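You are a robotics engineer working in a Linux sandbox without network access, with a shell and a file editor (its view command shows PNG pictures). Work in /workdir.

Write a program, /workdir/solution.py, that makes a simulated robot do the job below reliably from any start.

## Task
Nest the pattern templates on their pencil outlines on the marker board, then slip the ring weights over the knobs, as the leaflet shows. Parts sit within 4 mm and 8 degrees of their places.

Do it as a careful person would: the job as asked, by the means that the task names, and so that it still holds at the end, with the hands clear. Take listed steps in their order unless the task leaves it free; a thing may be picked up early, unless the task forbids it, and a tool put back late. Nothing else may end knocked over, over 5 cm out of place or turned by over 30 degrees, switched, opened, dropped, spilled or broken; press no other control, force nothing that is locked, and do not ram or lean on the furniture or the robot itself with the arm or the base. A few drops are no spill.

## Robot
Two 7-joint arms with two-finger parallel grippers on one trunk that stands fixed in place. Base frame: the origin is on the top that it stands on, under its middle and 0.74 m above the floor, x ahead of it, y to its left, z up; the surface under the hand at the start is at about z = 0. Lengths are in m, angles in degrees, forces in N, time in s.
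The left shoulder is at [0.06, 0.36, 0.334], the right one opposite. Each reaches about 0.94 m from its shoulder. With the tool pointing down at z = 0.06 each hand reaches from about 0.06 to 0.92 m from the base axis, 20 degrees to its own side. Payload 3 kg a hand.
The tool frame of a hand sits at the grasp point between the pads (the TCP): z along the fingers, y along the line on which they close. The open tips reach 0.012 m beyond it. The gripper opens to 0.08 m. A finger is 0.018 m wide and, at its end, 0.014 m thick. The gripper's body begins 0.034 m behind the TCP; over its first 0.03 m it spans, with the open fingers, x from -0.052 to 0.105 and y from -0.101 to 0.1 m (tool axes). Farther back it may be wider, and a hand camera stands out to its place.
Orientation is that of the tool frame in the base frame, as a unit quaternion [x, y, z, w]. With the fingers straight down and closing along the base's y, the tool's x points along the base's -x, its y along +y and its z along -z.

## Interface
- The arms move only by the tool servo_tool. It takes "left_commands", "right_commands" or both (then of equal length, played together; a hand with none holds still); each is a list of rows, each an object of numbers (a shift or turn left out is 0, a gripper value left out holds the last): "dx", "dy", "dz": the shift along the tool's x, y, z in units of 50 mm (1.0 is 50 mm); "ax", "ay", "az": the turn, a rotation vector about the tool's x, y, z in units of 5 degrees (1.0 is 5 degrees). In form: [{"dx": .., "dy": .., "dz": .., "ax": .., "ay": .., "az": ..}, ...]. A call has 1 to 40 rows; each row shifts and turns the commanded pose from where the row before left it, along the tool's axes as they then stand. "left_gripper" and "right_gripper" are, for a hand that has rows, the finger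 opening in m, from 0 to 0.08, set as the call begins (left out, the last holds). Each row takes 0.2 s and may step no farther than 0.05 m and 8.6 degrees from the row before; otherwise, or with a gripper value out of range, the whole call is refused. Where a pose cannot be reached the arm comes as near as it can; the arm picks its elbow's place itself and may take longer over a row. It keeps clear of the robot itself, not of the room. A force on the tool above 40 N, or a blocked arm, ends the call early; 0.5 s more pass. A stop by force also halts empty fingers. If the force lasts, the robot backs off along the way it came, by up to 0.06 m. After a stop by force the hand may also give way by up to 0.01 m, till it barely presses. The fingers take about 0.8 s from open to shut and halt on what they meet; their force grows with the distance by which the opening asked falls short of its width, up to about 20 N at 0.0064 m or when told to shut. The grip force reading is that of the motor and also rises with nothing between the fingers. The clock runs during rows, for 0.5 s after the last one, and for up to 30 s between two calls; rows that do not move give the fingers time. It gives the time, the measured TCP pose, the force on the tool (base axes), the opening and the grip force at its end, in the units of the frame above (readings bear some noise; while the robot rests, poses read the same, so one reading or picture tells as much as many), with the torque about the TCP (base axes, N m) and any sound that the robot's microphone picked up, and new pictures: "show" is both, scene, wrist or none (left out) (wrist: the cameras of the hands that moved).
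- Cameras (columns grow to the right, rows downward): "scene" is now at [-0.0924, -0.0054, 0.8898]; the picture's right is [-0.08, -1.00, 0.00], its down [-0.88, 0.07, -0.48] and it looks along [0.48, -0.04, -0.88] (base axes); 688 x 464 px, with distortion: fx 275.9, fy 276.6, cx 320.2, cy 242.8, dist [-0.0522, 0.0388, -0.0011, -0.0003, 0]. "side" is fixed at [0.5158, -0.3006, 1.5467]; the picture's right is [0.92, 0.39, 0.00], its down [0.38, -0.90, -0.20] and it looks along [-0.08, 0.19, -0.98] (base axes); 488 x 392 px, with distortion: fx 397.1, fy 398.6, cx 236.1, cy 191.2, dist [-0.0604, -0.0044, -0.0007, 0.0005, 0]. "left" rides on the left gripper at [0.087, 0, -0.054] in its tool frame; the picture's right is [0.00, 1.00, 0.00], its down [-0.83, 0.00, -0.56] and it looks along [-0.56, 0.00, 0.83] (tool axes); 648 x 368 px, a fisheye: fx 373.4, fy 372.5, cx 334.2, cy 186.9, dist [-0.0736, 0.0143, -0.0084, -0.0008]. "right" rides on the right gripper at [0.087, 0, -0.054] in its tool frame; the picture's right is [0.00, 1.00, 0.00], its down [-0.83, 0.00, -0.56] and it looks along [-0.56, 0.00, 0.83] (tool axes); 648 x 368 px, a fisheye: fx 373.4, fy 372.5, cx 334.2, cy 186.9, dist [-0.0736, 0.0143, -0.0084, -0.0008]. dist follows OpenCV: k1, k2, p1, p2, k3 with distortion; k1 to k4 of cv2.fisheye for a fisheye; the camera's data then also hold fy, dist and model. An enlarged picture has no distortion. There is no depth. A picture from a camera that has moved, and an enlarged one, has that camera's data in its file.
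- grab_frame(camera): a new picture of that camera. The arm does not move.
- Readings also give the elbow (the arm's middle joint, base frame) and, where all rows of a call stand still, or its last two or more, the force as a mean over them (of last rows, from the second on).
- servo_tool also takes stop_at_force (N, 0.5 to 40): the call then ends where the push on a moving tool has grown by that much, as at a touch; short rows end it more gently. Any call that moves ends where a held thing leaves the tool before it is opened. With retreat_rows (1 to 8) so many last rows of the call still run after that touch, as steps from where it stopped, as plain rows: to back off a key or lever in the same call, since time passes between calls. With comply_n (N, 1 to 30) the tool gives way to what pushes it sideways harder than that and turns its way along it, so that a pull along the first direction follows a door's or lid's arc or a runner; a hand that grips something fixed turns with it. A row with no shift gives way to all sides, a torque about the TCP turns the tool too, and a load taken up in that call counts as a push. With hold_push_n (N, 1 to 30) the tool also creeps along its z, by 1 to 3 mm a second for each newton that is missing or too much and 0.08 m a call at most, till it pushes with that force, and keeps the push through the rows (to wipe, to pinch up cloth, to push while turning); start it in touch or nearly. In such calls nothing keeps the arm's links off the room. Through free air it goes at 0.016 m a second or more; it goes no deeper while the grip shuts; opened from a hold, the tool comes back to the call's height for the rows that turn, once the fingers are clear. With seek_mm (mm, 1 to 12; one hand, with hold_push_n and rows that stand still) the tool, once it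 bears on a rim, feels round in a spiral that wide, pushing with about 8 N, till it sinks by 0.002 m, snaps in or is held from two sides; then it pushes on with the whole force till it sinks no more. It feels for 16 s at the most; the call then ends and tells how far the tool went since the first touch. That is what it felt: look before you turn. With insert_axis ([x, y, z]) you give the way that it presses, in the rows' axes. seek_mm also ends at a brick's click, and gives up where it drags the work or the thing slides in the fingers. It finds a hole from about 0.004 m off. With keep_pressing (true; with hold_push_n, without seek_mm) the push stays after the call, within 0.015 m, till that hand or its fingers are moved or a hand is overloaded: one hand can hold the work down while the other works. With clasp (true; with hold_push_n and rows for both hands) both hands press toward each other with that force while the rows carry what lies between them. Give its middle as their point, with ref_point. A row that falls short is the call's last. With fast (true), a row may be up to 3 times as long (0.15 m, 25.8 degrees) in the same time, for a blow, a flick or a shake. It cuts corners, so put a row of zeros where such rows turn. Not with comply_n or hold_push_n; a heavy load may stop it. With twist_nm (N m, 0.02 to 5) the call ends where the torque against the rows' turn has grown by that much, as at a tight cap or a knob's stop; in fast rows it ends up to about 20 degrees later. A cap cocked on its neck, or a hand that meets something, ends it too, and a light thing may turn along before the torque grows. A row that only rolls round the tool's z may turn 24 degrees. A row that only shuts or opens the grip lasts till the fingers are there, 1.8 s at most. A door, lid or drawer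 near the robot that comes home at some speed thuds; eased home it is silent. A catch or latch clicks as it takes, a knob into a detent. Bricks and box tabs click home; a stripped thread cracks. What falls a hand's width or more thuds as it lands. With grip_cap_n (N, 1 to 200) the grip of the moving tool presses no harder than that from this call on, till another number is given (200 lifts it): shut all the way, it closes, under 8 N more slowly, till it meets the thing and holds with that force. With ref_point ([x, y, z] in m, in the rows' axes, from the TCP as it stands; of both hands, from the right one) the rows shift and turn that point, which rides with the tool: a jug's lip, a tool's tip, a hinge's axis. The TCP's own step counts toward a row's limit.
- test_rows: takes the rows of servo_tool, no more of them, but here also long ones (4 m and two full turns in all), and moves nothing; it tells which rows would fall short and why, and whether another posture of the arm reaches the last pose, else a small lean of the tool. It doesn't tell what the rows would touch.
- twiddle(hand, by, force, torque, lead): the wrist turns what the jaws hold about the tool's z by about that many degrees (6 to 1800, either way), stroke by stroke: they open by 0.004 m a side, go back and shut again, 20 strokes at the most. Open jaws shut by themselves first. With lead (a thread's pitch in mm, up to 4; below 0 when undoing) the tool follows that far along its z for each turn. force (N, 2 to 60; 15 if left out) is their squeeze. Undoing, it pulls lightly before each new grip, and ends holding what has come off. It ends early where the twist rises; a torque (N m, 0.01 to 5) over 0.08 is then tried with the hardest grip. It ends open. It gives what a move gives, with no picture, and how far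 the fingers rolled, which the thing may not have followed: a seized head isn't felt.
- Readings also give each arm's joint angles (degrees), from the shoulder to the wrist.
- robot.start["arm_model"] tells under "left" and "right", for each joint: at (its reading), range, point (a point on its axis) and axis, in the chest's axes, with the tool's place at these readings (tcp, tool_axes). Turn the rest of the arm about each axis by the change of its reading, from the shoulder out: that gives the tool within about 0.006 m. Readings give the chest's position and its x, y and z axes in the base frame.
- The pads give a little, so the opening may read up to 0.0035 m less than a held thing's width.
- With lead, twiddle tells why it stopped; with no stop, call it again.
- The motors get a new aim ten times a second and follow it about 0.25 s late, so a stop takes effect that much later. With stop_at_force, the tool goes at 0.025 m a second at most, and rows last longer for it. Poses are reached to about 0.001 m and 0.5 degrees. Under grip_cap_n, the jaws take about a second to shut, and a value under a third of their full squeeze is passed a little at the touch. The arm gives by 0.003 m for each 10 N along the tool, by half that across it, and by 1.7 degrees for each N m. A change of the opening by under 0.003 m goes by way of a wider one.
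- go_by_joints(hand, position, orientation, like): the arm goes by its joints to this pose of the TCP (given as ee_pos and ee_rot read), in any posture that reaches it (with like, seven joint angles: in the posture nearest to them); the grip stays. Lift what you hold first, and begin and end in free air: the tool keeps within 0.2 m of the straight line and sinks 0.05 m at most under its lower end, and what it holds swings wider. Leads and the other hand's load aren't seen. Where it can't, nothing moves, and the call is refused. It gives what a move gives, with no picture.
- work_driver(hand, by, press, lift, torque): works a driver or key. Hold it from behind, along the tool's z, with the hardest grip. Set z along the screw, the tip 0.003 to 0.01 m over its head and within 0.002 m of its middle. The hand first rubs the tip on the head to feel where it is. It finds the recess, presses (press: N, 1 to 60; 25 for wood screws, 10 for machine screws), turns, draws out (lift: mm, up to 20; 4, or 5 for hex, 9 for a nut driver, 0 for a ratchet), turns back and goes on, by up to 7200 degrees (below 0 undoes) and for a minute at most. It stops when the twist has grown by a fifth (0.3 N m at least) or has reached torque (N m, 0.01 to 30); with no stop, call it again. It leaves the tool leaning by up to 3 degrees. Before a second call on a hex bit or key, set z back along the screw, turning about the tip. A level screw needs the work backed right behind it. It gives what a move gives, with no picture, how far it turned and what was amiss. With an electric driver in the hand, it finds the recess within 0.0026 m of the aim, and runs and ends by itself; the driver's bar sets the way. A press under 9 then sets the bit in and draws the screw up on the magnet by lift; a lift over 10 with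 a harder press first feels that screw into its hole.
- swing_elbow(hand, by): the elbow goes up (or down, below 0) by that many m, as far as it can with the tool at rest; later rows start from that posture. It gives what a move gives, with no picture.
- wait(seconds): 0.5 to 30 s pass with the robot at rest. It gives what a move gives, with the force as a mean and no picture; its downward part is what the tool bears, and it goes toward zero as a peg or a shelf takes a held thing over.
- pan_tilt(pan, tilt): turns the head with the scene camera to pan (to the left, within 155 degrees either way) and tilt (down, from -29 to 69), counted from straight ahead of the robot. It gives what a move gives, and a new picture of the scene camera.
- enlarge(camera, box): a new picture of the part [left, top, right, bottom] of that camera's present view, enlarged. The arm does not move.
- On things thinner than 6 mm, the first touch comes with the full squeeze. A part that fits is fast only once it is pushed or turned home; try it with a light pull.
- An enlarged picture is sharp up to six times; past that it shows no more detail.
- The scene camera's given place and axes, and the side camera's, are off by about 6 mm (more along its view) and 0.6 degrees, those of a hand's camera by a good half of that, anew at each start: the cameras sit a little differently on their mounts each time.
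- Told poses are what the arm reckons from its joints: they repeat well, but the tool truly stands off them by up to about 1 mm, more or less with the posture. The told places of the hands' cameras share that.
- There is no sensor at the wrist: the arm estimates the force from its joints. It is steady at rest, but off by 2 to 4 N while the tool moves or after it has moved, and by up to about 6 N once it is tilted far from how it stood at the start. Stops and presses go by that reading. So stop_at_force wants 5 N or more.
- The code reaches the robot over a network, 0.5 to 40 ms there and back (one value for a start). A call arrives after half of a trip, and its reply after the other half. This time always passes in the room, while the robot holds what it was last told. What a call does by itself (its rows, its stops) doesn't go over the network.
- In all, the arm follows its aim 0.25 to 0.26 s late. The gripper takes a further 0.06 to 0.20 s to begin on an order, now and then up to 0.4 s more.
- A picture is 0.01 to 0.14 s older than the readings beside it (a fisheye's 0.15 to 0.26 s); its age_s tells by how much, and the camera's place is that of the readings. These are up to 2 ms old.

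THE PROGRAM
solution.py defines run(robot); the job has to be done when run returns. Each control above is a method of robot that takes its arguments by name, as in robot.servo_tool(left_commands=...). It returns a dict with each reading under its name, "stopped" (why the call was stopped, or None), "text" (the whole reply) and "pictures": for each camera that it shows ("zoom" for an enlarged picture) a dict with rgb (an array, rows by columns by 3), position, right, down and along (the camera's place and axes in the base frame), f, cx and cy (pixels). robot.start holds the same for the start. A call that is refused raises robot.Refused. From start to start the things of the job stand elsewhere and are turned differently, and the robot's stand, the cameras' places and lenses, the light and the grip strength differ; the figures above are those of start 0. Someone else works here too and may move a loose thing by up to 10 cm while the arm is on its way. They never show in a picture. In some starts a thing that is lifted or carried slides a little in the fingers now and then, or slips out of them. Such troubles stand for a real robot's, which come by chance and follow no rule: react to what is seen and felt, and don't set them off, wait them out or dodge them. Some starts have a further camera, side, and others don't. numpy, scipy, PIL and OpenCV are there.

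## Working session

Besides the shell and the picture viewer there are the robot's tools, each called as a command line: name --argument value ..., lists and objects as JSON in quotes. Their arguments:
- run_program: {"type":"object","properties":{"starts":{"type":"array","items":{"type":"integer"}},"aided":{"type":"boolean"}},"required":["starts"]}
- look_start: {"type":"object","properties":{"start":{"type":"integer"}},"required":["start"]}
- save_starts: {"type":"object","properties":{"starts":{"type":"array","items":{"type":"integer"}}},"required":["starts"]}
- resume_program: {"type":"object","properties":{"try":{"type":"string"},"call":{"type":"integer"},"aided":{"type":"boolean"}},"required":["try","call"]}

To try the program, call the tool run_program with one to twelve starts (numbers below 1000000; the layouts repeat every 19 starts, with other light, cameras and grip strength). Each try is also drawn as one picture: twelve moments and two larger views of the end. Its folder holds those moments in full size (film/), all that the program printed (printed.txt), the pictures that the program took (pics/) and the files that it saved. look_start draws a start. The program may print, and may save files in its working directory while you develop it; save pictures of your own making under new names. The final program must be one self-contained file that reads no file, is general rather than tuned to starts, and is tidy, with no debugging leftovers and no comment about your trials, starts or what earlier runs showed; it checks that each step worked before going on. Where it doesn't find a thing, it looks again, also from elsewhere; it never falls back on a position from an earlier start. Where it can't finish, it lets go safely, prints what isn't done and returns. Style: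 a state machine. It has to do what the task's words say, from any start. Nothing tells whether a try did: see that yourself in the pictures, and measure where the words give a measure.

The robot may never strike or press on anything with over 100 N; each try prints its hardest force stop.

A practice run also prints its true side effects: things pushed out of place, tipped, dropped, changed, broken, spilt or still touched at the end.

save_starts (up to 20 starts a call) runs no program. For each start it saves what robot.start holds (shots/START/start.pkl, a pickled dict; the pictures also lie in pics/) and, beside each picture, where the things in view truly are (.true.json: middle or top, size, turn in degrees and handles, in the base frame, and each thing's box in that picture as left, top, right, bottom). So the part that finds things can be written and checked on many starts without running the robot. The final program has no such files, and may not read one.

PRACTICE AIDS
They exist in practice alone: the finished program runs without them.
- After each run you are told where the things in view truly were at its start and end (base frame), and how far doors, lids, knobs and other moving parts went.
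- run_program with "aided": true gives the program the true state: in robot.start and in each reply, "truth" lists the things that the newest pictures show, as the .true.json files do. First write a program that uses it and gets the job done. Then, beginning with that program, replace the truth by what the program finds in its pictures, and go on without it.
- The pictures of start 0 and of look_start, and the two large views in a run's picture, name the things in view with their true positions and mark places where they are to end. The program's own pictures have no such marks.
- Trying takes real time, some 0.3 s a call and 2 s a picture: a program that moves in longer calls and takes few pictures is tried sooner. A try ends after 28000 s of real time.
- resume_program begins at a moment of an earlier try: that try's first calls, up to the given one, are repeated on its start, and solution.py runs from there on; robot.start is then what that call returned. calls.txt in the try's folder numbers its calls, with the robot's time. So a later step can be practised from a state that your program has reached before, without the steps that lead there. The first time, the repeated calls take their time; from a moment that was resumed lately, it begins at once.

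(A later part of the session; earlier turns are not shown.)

```bash
cd /workdir && ls && wc -l src/*.py && cat src/d_job.py
```

```text
build.sh
core.py
ctx.sh
dev.py
ed.py
grid.py
keep
lf.sh
lg.sh
lq.sh
mont.py
pics
runs
shots
solution.py
src
start0
t1.py
t10.py
t11.py
t12.py
t2.py
t3.py
t4.py
t5.py
t6.py
t7.py
t8.py
t9.py
tall.py
tblob.py
tcmd.py
thard.py
tmeas.py
tp.sh
tplan.py
tref.py
tres.py
tring.py
truth.py
tseek.py
tway.py
tway2.py
vc.py
vl.py
vz.py
   213 src/a_model.py
   551 src/b_vision.py
   384 src/c_motion.py
   625 src/d_job.py
    45 src/exp_common.py
    58 src/kin0.py
   107 src/z_dev.py
  1983 total
# ------------------------------------------------------------------------------- the state machine

LEANS = np.array([-24, -12, 0, 12, 22, 32, 40, 47, 53, 57]) * DEG
YAWS = np.arange(0, 360, 10) * DEG
LEAN_COSTS = ((LEANS[:, None] - 10 * DEG) / (22 * DEG)) ** 2
FINGER_ROOM, SEATING = 10 * MM, 2.2 * MM
SMALL_PART = 0.03  # The fingers hide too much of a part under this radius to measure it afresh.
MOST_SETBACKS_IN_A_ROW, MOST_STEPS = 10, 500


def grips(kind):
    """The tool's poses in a part's frame, by lean and yaw, with the fingertips just clear of what is below."""
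    lean, yaw = np.meshgrid(LEANS, YAWS, indexing="ij")
    poses = hand_down(yaw, lean)
    tips = 3.5 * MM if kind is RING else kind.thickness + 5 * MM
    poses[..., 2, 3] = tips + 0.010 * np.cos(lean) + 0.009 * np.abs(np.sin(lean))
    poses[-1] = poses[-1] @ flat_pose(0, 0, -4.5 * MM)  # The flattest grip, for parts by a column, is by the very tips.
    return poses


def hooks():
    """The tool's poses in a ring's frame that put the lowest edge of one open finger into the bore."""
    lean, yaw, side = np.meshgrid(LEANS[-5:], YAWS[::2], (1, -1))
    edge = np.stack(np.broadcast_arrays(-0.009, side * ((RING.grip_width + FINGER_ROOM) / 2 + 0.007), 0.010), -1)
    poses = hand_down(yaw, lean)
    poses[..., :3, 3] = (0, 0, RING.thickness - 3.5 * MM) - apply(poses, edge[..., None, :])[..., 0, :]
    return poses


def viewpoints(target, distance, yaws, leans):
    """Tool poses from which the camera looks at a point."""
    tools = hand_down(*(grid.ravel() for grid in np.meshgrid(yaws, leans)))
    tools[:, :3, 3] = target - (tools @ CAMERA_ON_TOOL @ (0, 0, distance, 1))[:, :3]
    return tools


def lift_from(pose):
    return max(CARRY_Z - pose[2, 3], 0.04)


@dataclass
class Plan:
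    """One move of a part: into a slot or, with no slot, to a spare place; a ring may be drawn there by its bore."""
    cost: float
    arm: Arm
    part: Part
    grip: np.ndarray
    posture: np.ndarray
    goal: np.ndarray
    slot: Slot = None
    by_bore: bool = False


def cheapest(plans):
    return min(plans, key=lambda plan: plan.cost, default=None)


class State(Enum):
    RAISE_HANDS = auto()
    SURVEY = auto()
    CALIBRATE = auto()
    FIND_PARTS = auto()
    SEARCH = auto()
    CHOOSE = auto()
    APPROACH = auto()
    DRAG = auto()
    GRASP = auto()
    CARRY = auto()
    SET_ASIDE = auto()
    SET_DOWN = auto()
    RELEASE = auto()
    INSPECT = auto()
    RECOVER = auto()
    LET_GO = auto()
    WITHDRAW = auto()
    DONE = auto()


class Job:
    """Each state has a method of the same name, which returns the next state or raises Trouble."""

    def __init__(self, robot):
        self.robot = robot
        self.arms = left, right = Arm(robot, "left"), Arm(robot, "right")
        left.other, right.other = right, left
        self.board, self.room, self.loose = Board(), None, []
        self.plan, self.held = None, None
        self.parked = set()
        self.inspected = True
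        self.setbacks = self.moves_aside = 0
        self.random = np.random.default_rng(0)

    def run(self):
        state, steps = State.RAISE_HANDS, 0
        while state is not State.DONE:
            steps += 1
            if steps == MOST_STEPS:
                state = State.LET_GO
            try:
                state = getattr(self, state.name.lower())()
            except (Trouble, self.robot.Refused) as trouble:
                print(f"{state.name}: {trouble}")
                self.setbacks += 1
                onward = State.RECOVER if self.setbacks <= MOST_SETBACKS_IN_A_ROW else State.LET_GO
                state = {State.LET_GO: State.WITHDRAW, State.WITHDRAW: State.DONE}.get(state, onward)
        missing = [f"{slot.kind.name} (step {slot.step})" for slot in self.open_slots()]
        print("Not done: " + ", ".join(missing) if missing else
              "All parts are in place." if self.inspected else "Not done: the last check of the board")

    # ---- states: getting to know the table

    def raise_hands(self):
        for arm in self.arms:
            if arm.tool[2, 3] < 0.4:
                arm.servo((raised(arm.tool, 0.42 - arm.tool[2, 3]), 0.04))
        for arm in sorted(self.arms, key=lambda a: -abs(a.tool[1, 3])):
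            tool = self.lookouts([arm.shoulder[1] * 0.83])[0]
            toward = (arm.shoulder - tool[:3, 3]) @ tool[:3, :3]
            arm.go(arm.solve(tool, -arm.mirror * np.arctan2(toward[1], toward[0]), False))
            arm.parking = arm.posture
        self.parked = set(self.arms)
        return State.SURVEY

    def survey(self):
        for arm in sorted(self.arms, key=lambda a: a.tool[2, 3]):
            self.park(arm)
        views = [arm.look() for arm in self.arms]
        top = TopView(views, (0.35, 0), 0.9, 4 * MM)
        table, half_size = find_table(top)
        free = top.inside(apply(table, at_height(rectangle(*half_size), 0)))
        self.locate_board(top, free)
        free &= ~top.inside(self.board.outline())
        leaflet = find_leaflet(views, top, table, free)
        free &= ~top.inside(apply(leaflet, at_height(LEAFLET_FOOT, 0)))
        self.room = Room(table, half_size, leaflet, find_trays(views, top, free))
        self.furnish()
        return State.FIND_PARTS if all(arm.camera.calibrated for arm in self.arms) else State.CALIBRATE

    def calibrate(self):
        arm = next(arm for arm in self.arms if not arm.camera.calibrated)
        arm.camera.mount, arm.camera.stretch = np.eye(4), np.ones(2)
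        views, poses = [], []
        for turn, lean, distance in ((0, 30, 0.32), (-80, 10, 0.2), (80, 10, 0.2), (170, 10, 0.2)):
            self.view_board(arm, arm.mirror * turn * DEG, lean * DEG, distance)
            views.append(arm.look(self.board.outline(1.15)))
            pose, support = self.board.seek(views[-1], [self.board.pose])
            if support < 0.5:
                raise Trouble("the board's outlines are not clear")
            poses.append(pose)
        self.board.pose, error = self.board.calibrate(views, poses)
        if error > 0.6 * MM:
            raise Trouble(f"the views of the {arm.side} camera do not agree")
        arm.camera.calibrated = True
        return State.SURVEY if arm.other.camera.calibrated else State.CALIBRATE

    def find_parts(self):
        for arm in self.arms:
            self.scan(arm, own_side=True)
        self.weed_out()
        return State.CHOOSE

    def search(self):
        """Look over the table from other places until the part that is wanted next is found."""
        kind = self.open_slots()[0].kind
        for across, ahead in product((0, 0.6, -0.6), (0, 0.7, -0.6)):
            target = apply(self.room.table, at_height(self.room.half_size[None] * (ahead, across), 0))[0]
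            arm = min(self.arms, key=lambda a: abs(a.shoulder[1] - target[1]))
            tools = viewpoints(target, 0.35, YAWS[::3], np.array([0, 15, 30]) * DEG)
            if self.visit(arm, tools, 2 * self.random.random(len(tools))):
                self.scan(arm, own_side=False)
                self.weed_out()
                if any(part.kind is kind for part in self.loose):
                    return State.CHOOSE
        self.setbacks += MOST_SETBACKS_IN_A_ROW // 3
        raise Trouble(f"no {kind.name} is to be seen")

    # ---- states: moving one part

    def choose(self):
        """Plan the next move: straight into a slot, by way of a spare place, or to clear a part out of the way."""
        slots, on_board = self.open_slots(), [part for part in self.loose if part.overlaps(self.board.outline(0.95))]
        if not self.inspected and not (slots and on_board):
            return State.INSPECT
        if not slots:
            return State.WITHDRAW
        slot = slots[0]
        goal = self.board.pose @ slot.pose
        strays = [part for part in self.loose if any(map(part.lies_on, self.loose))] or on_board
        parts = [part for part in strays or self.loose if part.kind is slot.kind and self.inspected]
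        if not parts and not strays:
            return State.SEARCH
        plans = self.plans(parts, [goal], slot)
        if not plans or cheapest(plans).cost > 4.5:
            for detour in filter(None, map(self.plan_aside, parts)):
                plans += [replace(detour, cost=detour.cost + onward.cost + 1)
                          for onward in self.plans([Part(slot.kind, detour.goal)], [goal], slot)]
        ends = [goal] + [part.pose for part in parts]
        in_the_way = sorted((part for part in self.loose if part not in parts),
                            key=lambda part: min(difference(part.pose, end)[0] for end in ends))
        self.plan = cheapest(plans) or next(filter(None, map(self.plan_aside, strays + in_the_way[:2])), None)
        if self.plan is None or self.moves_aside > MOST_SETBACKS_IN_A_ROW:
            raise Trouble(f"no grip for the {slot.kind.name} is clear")
        self.moves_aside += self.plan.slot is None
        return State.APPROACH

    def approach(self):
        arm, part = self.plan.arm, self.plan.part
        self.furnish()
        arm.set_fingers(part.kind.grip_width + FINGER_ROOM)
        self.travel(arm, self.plan.posture)
        seen = self.measure(arm.look(part.surroundings(0.025)), part)
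        if seen is None:
            self.loose.remove(part)
            raise Trouble(f"the {part.kind.name} is not where it was")
        distance, angle = difference(part.pose, seen.pose)
        part.pose, part.certainty = seen.pose, seen.certainty
        self.furnish(without=part)
        clear = np.isfinite(self.grip_costs(arm, part.kind, part.pose, self.plan.grip)[0])
        if distance > (6 * MM if clear else 1.5 * MM) or angle > 7 * DEG:
            return State.CHOOSE
        return State.DRAG if self.plan.by_bore else State.GRASP

    def drag(self):
        arm, part = self.plan.arm, self.plan.part
        start, end, lift = part.pose @ self.plan.grip, self.plan.goal @ self.plan.grip, lift_from(part.pose)
        arm.ease((raised(start, lift - 0.01), 0.01), (raised(start, 0.008), 0.005), (start, 0.002))
        arm.servo((raised(end, arm.commanded[2, 3] - end[2, 3]), 0.003), stop_at_force=1.5 * TOUCH_FORCE)
        part.pose = self.plan.goal
        arm.servo((raised(arm.tool, lift), 0.008))
        return State.CHOOSE

    def grasp(self):
        arm, part = self.plan.arm, self.plan.part
        aim, lift = part.pose @ self.plan.grip, lift_from(part.pose)
        over_knob = part.pose @ raised(self.plan.grip, 0.03)
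        arm.servo((over_knob, 0.01), (aim, 0.005), stop_at_force=TOUCH_FORCE)
        arm.set_fingers(0)
        held = np.linalg.solve(arm.tool, part.pose)
        held[1, 3] = 0
        self.hold(held)
        self.check_grip()
        clear = arm.way_out(self.room, lift)
        arm.servo((clear, 0.004), (raised(clear, 0.01), 0.004), (raised(clear, lift - 2 * MM), 0.012))
        self.check_grip()
        return State.CARRY

    def carry(self):
        plan, arm, kind = self.plan, self.plan.arm, self.plan.part.kind
        self.furnish(without=plan.part)
        if arm.droop(arm.tool) > 4 * MM:
            arm.ease((raised(arm.tool, arm.droop(arm.tool)), 0.008))
        places = np.array(self.spare_places(plan.part) if plan.goal is None else [plan.goal]).reshape(-1, 1, 4, 4)
        goals = (places @ make_pose(rot(2, YAWS[::len(YAWS) // kind.symmetry]))).reshape(-1, 4, 4)
        for grip in [np.linalg.inv(self.held)] + ([] if plan.slot else [plan.grip]):
            costs, postures = arm.best_postures(self.room, goals @ grip, kind.grip_width + FINGER_ROOM, arm.droop(goals @ grip))
            if np.isfinite(costs).any():
                break
        else:
            raise Trouble(f"the {kind.name} cannot be set down as it is held")
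        best = np.argmin(costs + 0.3 * np.linalg.norm(postures - arm.posture, axis=1))
        plan.goal = goals[best]
        if plan.slot:
            plan.slot.pose = np.linalg.solve(self.board.pose, plan.goal)
        self.travel(arm, postures[best])
        self.check_grip()
        return State.SET_DOWN if plan.slot else State.SET_ASIDE

    def set_aside(self):
        arm = self.plan.arm
        down = raised(arm.tool, (self.plan.goal - arm.tool @ self.held)[2, 3])
        arm.ease((raised(down, 0.01), 0.005), (raised(down, -MM), 0.002))
        return State.RELEASE

    def set_down(self):
        """Bring the part over its place by sight and lower it; it is lifted again if it does not go in."""
        arm, kind = self.plan.arm, self.plan.part.kind
        rim = FLAP.height - FLAP.thickness if kind is RING else FLAP.thickness
        for attempt in range(3):
            aim = self.sight_load(doubtful=attempt > 0) @ np.linalg.inv(self.held)
            top = raised(aim, arm.tool[2, 3] - aim[2, 3])
            if difference(top, arm.tool)[1] > 8 * DEG:
                return State.CARRY
            arm.servo((top, 0.004), (raised(aim, rim + 6 * MM), 0.005), stop_at_force=TOUCH_FORCE)
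            aim = arm.made_good(aim)
            arm.ease((raised(aim, rim + 2 * MM), 0.002), (raised(aim, 0.4 * MM), 0.002))
            if self.settle():
                return State.RELEASE
            arm.servo((raised(arm.tool, top[2, 3] - arm.tool[2, 3]), 0.006))
        raise Trouble(f"the {kind.name} does not go into its place")

    def release(self):
        arm, part, slot = self.plan.arm, self.plan.part, self.plan.slot
        part.pose = self.plan.goal
        arm.set_fingers(part.kind.grip_width + FINGER_ROOM)
        self.hold(None)
        arm.servo((raised(arm.tool, lift_from(part.pose)), 0.012))
        if slot:
            view = arm.look(part.surroundings(0.06))
            slot.seat = slot.pose
            self.loose.remove(part)
            self.inspected &= any((other.kind is RING) == (slot.kind is RING) for other in self.open_slots())
            if not self.check_seat(view, self.sight_board(view), slot, 2.2 * MM):
                raise Trouble(f"the {part.kind.name} does not sit in its place")
            self.setbacks = self.moves_aside = 0
        return State.CHOOSE

    def inspect(self):
        arm = self.plan.arm if self.plan else self.arms[0]
        self.furnish()
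        self.view_board(arm, 0, 30 * DEG, 0.32)
        arm.set_fingers(WIDE_OPEN)
        view = arm.look(self.board.outline(1.1))
        board = self.sight_board(view)
        room_needed = any(slot.kind is not RING for slot in self.open_slots())
        tolerance = (3 if not room_needed else 2.2 if self.setbacks < 3 else 1.5) * MM
< truncated lines 372-420 >
...it and which way round it lies."""
        board = self.board
        for known in (True, False)[board.pose is None:]:
            guess = board.pose if known else find_board(top, on_table, len(self.open_slots()) < len(board.slots))
            arm = min(self.arms, key=lambda a: np.linalg.norm(a.tool[:3, 3] - guess[:3, 3]))
            view = arm.look(apply(guess, at_height(1.2 * BOARD_OUTSIDE, 0)))
            pose, support = board.seek(view, [guess] if known else [guess, guess @ flat_pose(0, 0, 0, np.pi)])
            if support > 0.4:
                pose = flat_pose(*view.onto_level(pose[:3, 3], 0), yaw_of(pose))
                board.pose = guess if known and difference(pose, guess)[0] < 6 * MM and self.setbacks < 2 else pose
                return
        raise Trouble("the board's outlines are not clear")

    def scan(self, arm, own_side):
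        """Bring the list of loose parts up to date with what an arm's camera shows."""
        view, room = arm.look(), self.room
        top = TopView([view], room.table[:2, 3], room.half_size.max(), 2.5 * MM, flat_pose(0, 0, 8 * MM),
                      [room.leaflet_corners()])
        area = top.inside(room.table_outline()) & (room.fixtures_gap(at_height(top.points, 0)) > 0)
        if own_side:
            area &= (top.points[..., 1] - (arm.tool[1, 3] + arm.other.tool[1, 3]) / 2) * arm.shoulder[1] > -0.01
        for colour, size in (("blue", 0.03), ("tan", 0.045), ("orange", 0.02), ("black", 0.04)):
            kinds, like = [kind for kind in KINDS if kind.colour == colour], top.colour(colour) > 0.5
            for part in [part for part in self.loose if part.kind in kinds]:
                shown = like[top.inside(part.plate()) & top.seen & area]
                if len(shown) > 50 and shown.mean() < 0.5:
                    self.loose.remove(part)
            unknown, disc = like & area, top.disc(size)
            for _ in range(12):
                for part in self.parts():
                    if part.kind in kinds:
                        unknown &= ~top.inside(part.surroundings(4 * MM))
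                share = cv2.filter2D(unknown.astype(np.float32), -1, disc / disc.sum())
                if share.max() < 0.5:
                    break
                point = top.points[np.unravel_index(np.argmax(cv2.GaussianBlur(share, (0, 0), 3) * (share >= 0.5)), share.shape)]
                unknown &= ~top.inside(point + circle(0.025))
                self.identify(arm, kinds, point)

    def identify(self, arm, kinds, point):
        reach = 0.8 * max(kind.radius for kind in kinds)
        view = arm.look(at_height(point + circle(2 * reach + 0.02), 0))
        score, part = recognise(view, kinds, point, reach, self.parts())
        if score < 0.4:
            return
        seen = self.measure(view, part)
        if seen and all(other.kind is not seen.kind or difference(seen.pose, other.pose)[0] > 0.012 for other in self.parts()):
            self.loose.append(seen)

    def weed_out(self):
        """Where more parts of a kind are listed than the job has left, the uncertain ones are mistakes."""
        for part in sorted(self.loose, key=lambda p: p.certainty):
            listed, wanted = (sum(x.kind is part.kind for x in things) for things in (self.loose, self.open_slots()))
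            if part.certainty < 0.8 and listed > wanted:
                self.loose.remove(part)

    def measure(self, view, part):
        """A loose part as it is seen near where it is thought to be, flat or propped up; None if it is not there."""
        kind = part.kind
        others = [other for other in self.parts(without=part) if difference(other.pose, part.pose)[0] < 0.2]
        floor = self.room.floor(self.board.pose, part.pose[:2, 3], others)
        start = flat_pose(*view.onto_level(part.pose[:3, 3], floor), yaw_of(part.pose))
        pose, support = best_of(track_part(view, Part(kind, start @ flat_pose(0, 0, 0, turn)), LEVEL, COARSE, others)
                                for turn in (0, np.pi)[:1 + (kind.symmetry == 1)])
        for spreads, height, handicap in ((SHIFTED, 0, 0.05), (PROPPED, 3 * MM, 0.2)):
            if support < 0.8:
                found, found_support = seek_part(view, Part(kind, raised(pose, height)), spreads, others)
                pose, support = best_of([(pose, support), (found, found_support - handicap)])
        seen = Part(kind, pose, support)
        return seen if support > 0.6 and face_share(view, seen, others) > 0.75 else None

    def sight_board(self, view, others=()):
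        pose, support = self.board.track(view, self.board.pose, STEADY, COARSE[1:], others)
        if support < 0.8:
            pose, support = best_of([(pose, support), self.board.track(view, pose, STEADY, COARSE, others)])
        if support < 0.4 or difference(pose, self.board.pose)[0] > 8 * MM:
            raise Trouble("the board is not where it was")
        self.board.pose = flat_pose(*view.onto_level(pose[:3, 3], 0), yaw_of(pose))
        return pose

    def view_load(self):
        """A view of the held part and its place; the part as it is seen there, and whether it has slid."""
        arm, kind = self.plan.arm, self.plan.part.kind
        self.check_grip()
        view = arm.look(np.vstack([Part(kind, arm.tool @ self.held).surroundings(0.015),
                                   Part(kind, self.plan.goal).surroundings(0.05)]))
        seen, support = track_part(view, Part(kind, view.tool @ self.held), GRIPPED, FINE)
        in_sight = support > (0.6 if kind.radius > SMALL_PART else 0.35)
        return view, Part(kind, seen), not in_sight or kind.misfit(seen, view.tool @ self.held) > 1.8 * MM

    def sight_place(self, view, load):
        return self.sight_board(view, [load]) @ self.board.target(self.plan.slot)

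    def sight_load(self, doubtful):
        """Measure how the part sits in the fingers; gives the pose of its place."""
        view, part, slid = self.view_load()
        if (slid or doubtful) and part.kind.radius > SMALL_PART:
            part.pose, support = seek_part(view, Part(part.kind, view.tool @ self.held), SLID)
            slid = support < 0.6
        if slid:
            raise Trouble(f"the {part.kind.name} has shifted in the fingers")
        self.hold(np.linalg.solve(view.tool, part.pose))
        return self.sight_place(view, part)

    def settle(self):
        """Tell whether the lowered part has gone in; a template is then edged onto its outline."""
        arm, kind = self.plan.arm, self.plan.part.kind
        self.check_grip()
        if (arm.tool @ self.held - self.plan.goal)[2, 3] > SEATING:
            return False
        if kind is RING:
            return True
        view, part, slid = self.view_load()
        if slid:
            return False
        goal = self.sight_place(view, part)
        for tolerance in np.linspace(0.6, 1.0, 8) * MM:
            if kind.misfit(arm.tool @ self.held, goal) < tolerance:
                break
            aim = arm.made_good(goal @ np.linalg.inv(self.held), 0.7)
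            arm.servo((raised(aim, arm.commanded[2, 3] - aim[2, 3]), 0.002))
        return True

    def check_seat(self, view, board, slot, tolerance):
        """Measure the part in a slot; the slot counts as open again unless it sits within the tolerance."""
        part, slot.seat = Part(slot.kind, board @ slot.seat), None
        others = self.board.parts(board)
        part.pose, support = track_part(view, part, LEVEL, FINE, others)
        seat, place = np.linalg.solve(board, part.pose), self.board.target(slot) if slot.kind is RING else slot.pose
        if (support > (0.45 if slot.kind is RING else 0.75) and face_share(view, part, others) > 0.75
                and slot.kind.misfit(seat, place) < tolerance):
            slot.seat = seat
        return slot.seat is not None

    # ---- planning and moving

    def open_slots(self):
        return [slot for slot in self.board.slots if slot.seat is None]

    def parts(self, without=None):
        return [part for part in self.loose if part is not without] + self.board.parts(self.board.pose)

    def furnish(self, without=None):
        self.room.furnish(self.board.pose, self.parts(without))

    def hold(self, held):
        self.held = held
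        self.plan.arm.load = np.zeros((0, 4)) if held is None else carried(held, part_spheres(self.plan.part.kind))

    def check_grip(self):
        kind = self.plan.part.kind
        if not -4.5 * MM < self.plan.arm.width - kind.grip_width < 3 * MM:
            raise Trouble(f"the {kind.name} is not in the fingers")

    def grip_costs(self, arm, kind, pose, tools):
        """The costs and postures for tool poses that are given in the frame of a part."""
        costs, postures = arm.best_postures(self.room, (pose @ tools).reshape(-1, 4, 4),
                                            kind.grip_width + FINGER_ROOM, lift_from(pose))
        return costs.reshape(tools.shape[:-2]), postures.reshape(*tools.shape[:-2], 7)

    def plans(self, parts, goals, slot=None):
        """For each arm, part and goal, the best grip that is clear at both ends. Setbacks vary the choice."""
        plans = []
        for arm in self.arms if parts else ():
            kind = parts[0].kind
            self.furnish(without=min(parts, key=lambda part: difference(part.pose, self.board.pose)[0]))
            ends = [self.grip_costs(arm, kind, goal, grips(kind)) for goal in goals]
            for part in parts:
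                self.furnish(without=part)
                costs, postures = self.grip_costs(arm, kind, part.pose, grips(kind))
                costs = costs + LEAN_COSTS + max(self.setbacks - 1, 0) * self.random.random(costs.shape)
                for goal, (end_costs, end_postures) in zip(goals, ends):
                    total = costs + np.min([
                        np.roll(end_costs, turn, 1) + 0.3 * np.linalg.norm(np.roll(end_postures, turn, 1) - postures, axis=-1)
                        for turn in range(0, len(YAWS), len(YAWS) // kind.symmetry)], 0)
                    best = np.unravel_index(np.argmin(total), total.shape)
                    if np.isfinite(total[best]):
                        plans.append(Plan(total[best], arm, part, grips(kind)[best], postures[best], goal, slot))
        return plans

    def plan_aside(self, part):
        return cheapest(self.plans([part], self.spare_places(part)[:12]) or self.drags(part))

    def drags(self, part):
        """Plans to draw a ring that the fingers cannot get round to a place close by where they can."""
        room, plans = self.room, []
        self.furnish(without=part)
        for step, arm in product(np.vstack([circle(0.04, 12), circle(0.08, 12)]), self.arms) if part.kind is RING else ():
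            way = np.array([flat_pose(*share * step) @ part.pose for share in np.linspace(0.2, 1, 9)])
            if (room.gap(carried(raised(way, MM), part_spheres(RING)), 0).min() > -3 * MM
                    and distance_outside(room.table_outline(), way[-1:, :2, 3])[0] < -0.04):
                onward = self.grip_costs(arm, RING, way[-1], grips(RING))[0] + LEAN_COSTS
                if np.isfinite(onward).sum() > 8:
                    (costs, postures), (end_costs, _) = (self.grip_costs(arm, RING, pose, hooks()) for pose in (part.pose, way[-1]))
                    total = costs + end_costs + np.sort(onward, None)[8]
                    best = np.unravel_index(np.argmin(total), total.shape)
                    if np.isfinite(total[best]):
                        plans.append(Plan(total[best], arm, part, hooks()[best], postures[best], way[-1], by_bore=True))
        return plans

    def spare_places(self, part):
        """Poses where a part can lie flat and clear of everything, the handiest first."""
        room, places = self.room, []
        self.furnish(without=part)
        points = apply(room.table, at_height(self.random.uniform(-1, 1, (1500, 2)) * (room.half_size - 0.11), 0))[:, :2]
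        points = points[distance_outside(self.board.outline()[:, :2], points) > 0.02]
        poses = np.array([flat_pose(*point, room.floor(self.board.pose, point), self.random.choice(YAWS))
                          for point in points])
        gaps = room.gap(carried(raised(poses, MM), part_spheres(part.kind)), 0).min(1)
        reach = np.min([np.linalg.norm(points - arm.shoulder[:2], axis=1) for arm in self.arms], 0)
        costs = (ramp(reach, 0.38, 0.2) + ramp(gaps, 0.05, 0) * 0.3 + ramp(room.fixtures_gap(poses[:, :3, 3]), 0.15, 0)
                 + np.linalg.norm(points - part.pose[:2, 3], axis=1))
        return [poses[i] for i in np.argsort(costs) if gaps[i] > 0.012 and reach[i] > 0.25][:60]

    def travel(self, arm, posture):
        self.park(arm.other)
        self.parked.discard(arm)
        try:
            for waypoint in arm.path(self.room, posture, self.random):
                arm.go(waypoint)
        except (Trouble, self.robot.Refused):
            arm.unreached = [posture] + arm.unreached[:3]
            raise

    def visit(self, arm, tools, penalties):
        """Go to the best of these tool poses, if one is free."""
        self.park(arm.other)
        costs, postures = arm.best_postures(self.room, tools, WIDE_OPEN)
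        if np.isfinite(costs).any():
            self.travel(arm, postures[np.argmin(costs + penalties)])
        return np.isfinite(costs).any()

    def view_board(self, arm, turn, lean, distance):
        """Aim a camera at the board, about so far turned from facing its own shoulder, and so leaning."""
        middle = self.board.pose[:3, 3]
        yaw = np.arctan2(*(arm.shoulder - middle)[1::-1]) + turn
        changes = np.array([0, -10, 10, -20, 20]) * DEG
        penalties = 4 * np.add.outer(np.abs(changes), np.abs(changes)).ravel()
        if not self.visit(arm, viewpoints(middle, distance, yaw + 2 * changes, lean + changes), penalties):
            raise Trouble("no view of the board is free")

    def lookouts(self, sideways):
        shift = 0.01 * min(self.setbacks, 3) * self.random.uniform(-1, 1)
        return np.vstack([viewpoints((0.44 + shift, y, 0), 0.535, [np.pi], [21 * DEG]) for y in sideways])

    def park(self, arm):
        """Take an arm up to its own side of the board, where its camera overlooks that half of the table."""
        if arm not in self.parked:
            spreads = np.arange(0.38, 0.2, -0.02)
            tools = self.lookouts(self.room.table[1, 3] + np.sign(arm.shoulder[1]) * spreads)
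            costs, postures = arm.best_postures(self.room, tools, WIDE_OPEN)
            if not np.isfinite(costs).any():
                raise Trouble(f"the {arm.side} arm has no room to withdraw")
            for waypoint in arm.path(self.room, postures[np.argmin(costs - 10 * spreads)], self.random):
                arm.go(waypoint)
            arm.set_fingers(WIDE_OPEN)
            arm.parking = arm.posture
            self.parked.add(arm)


def run(robot):
    Job(robot).run()
```

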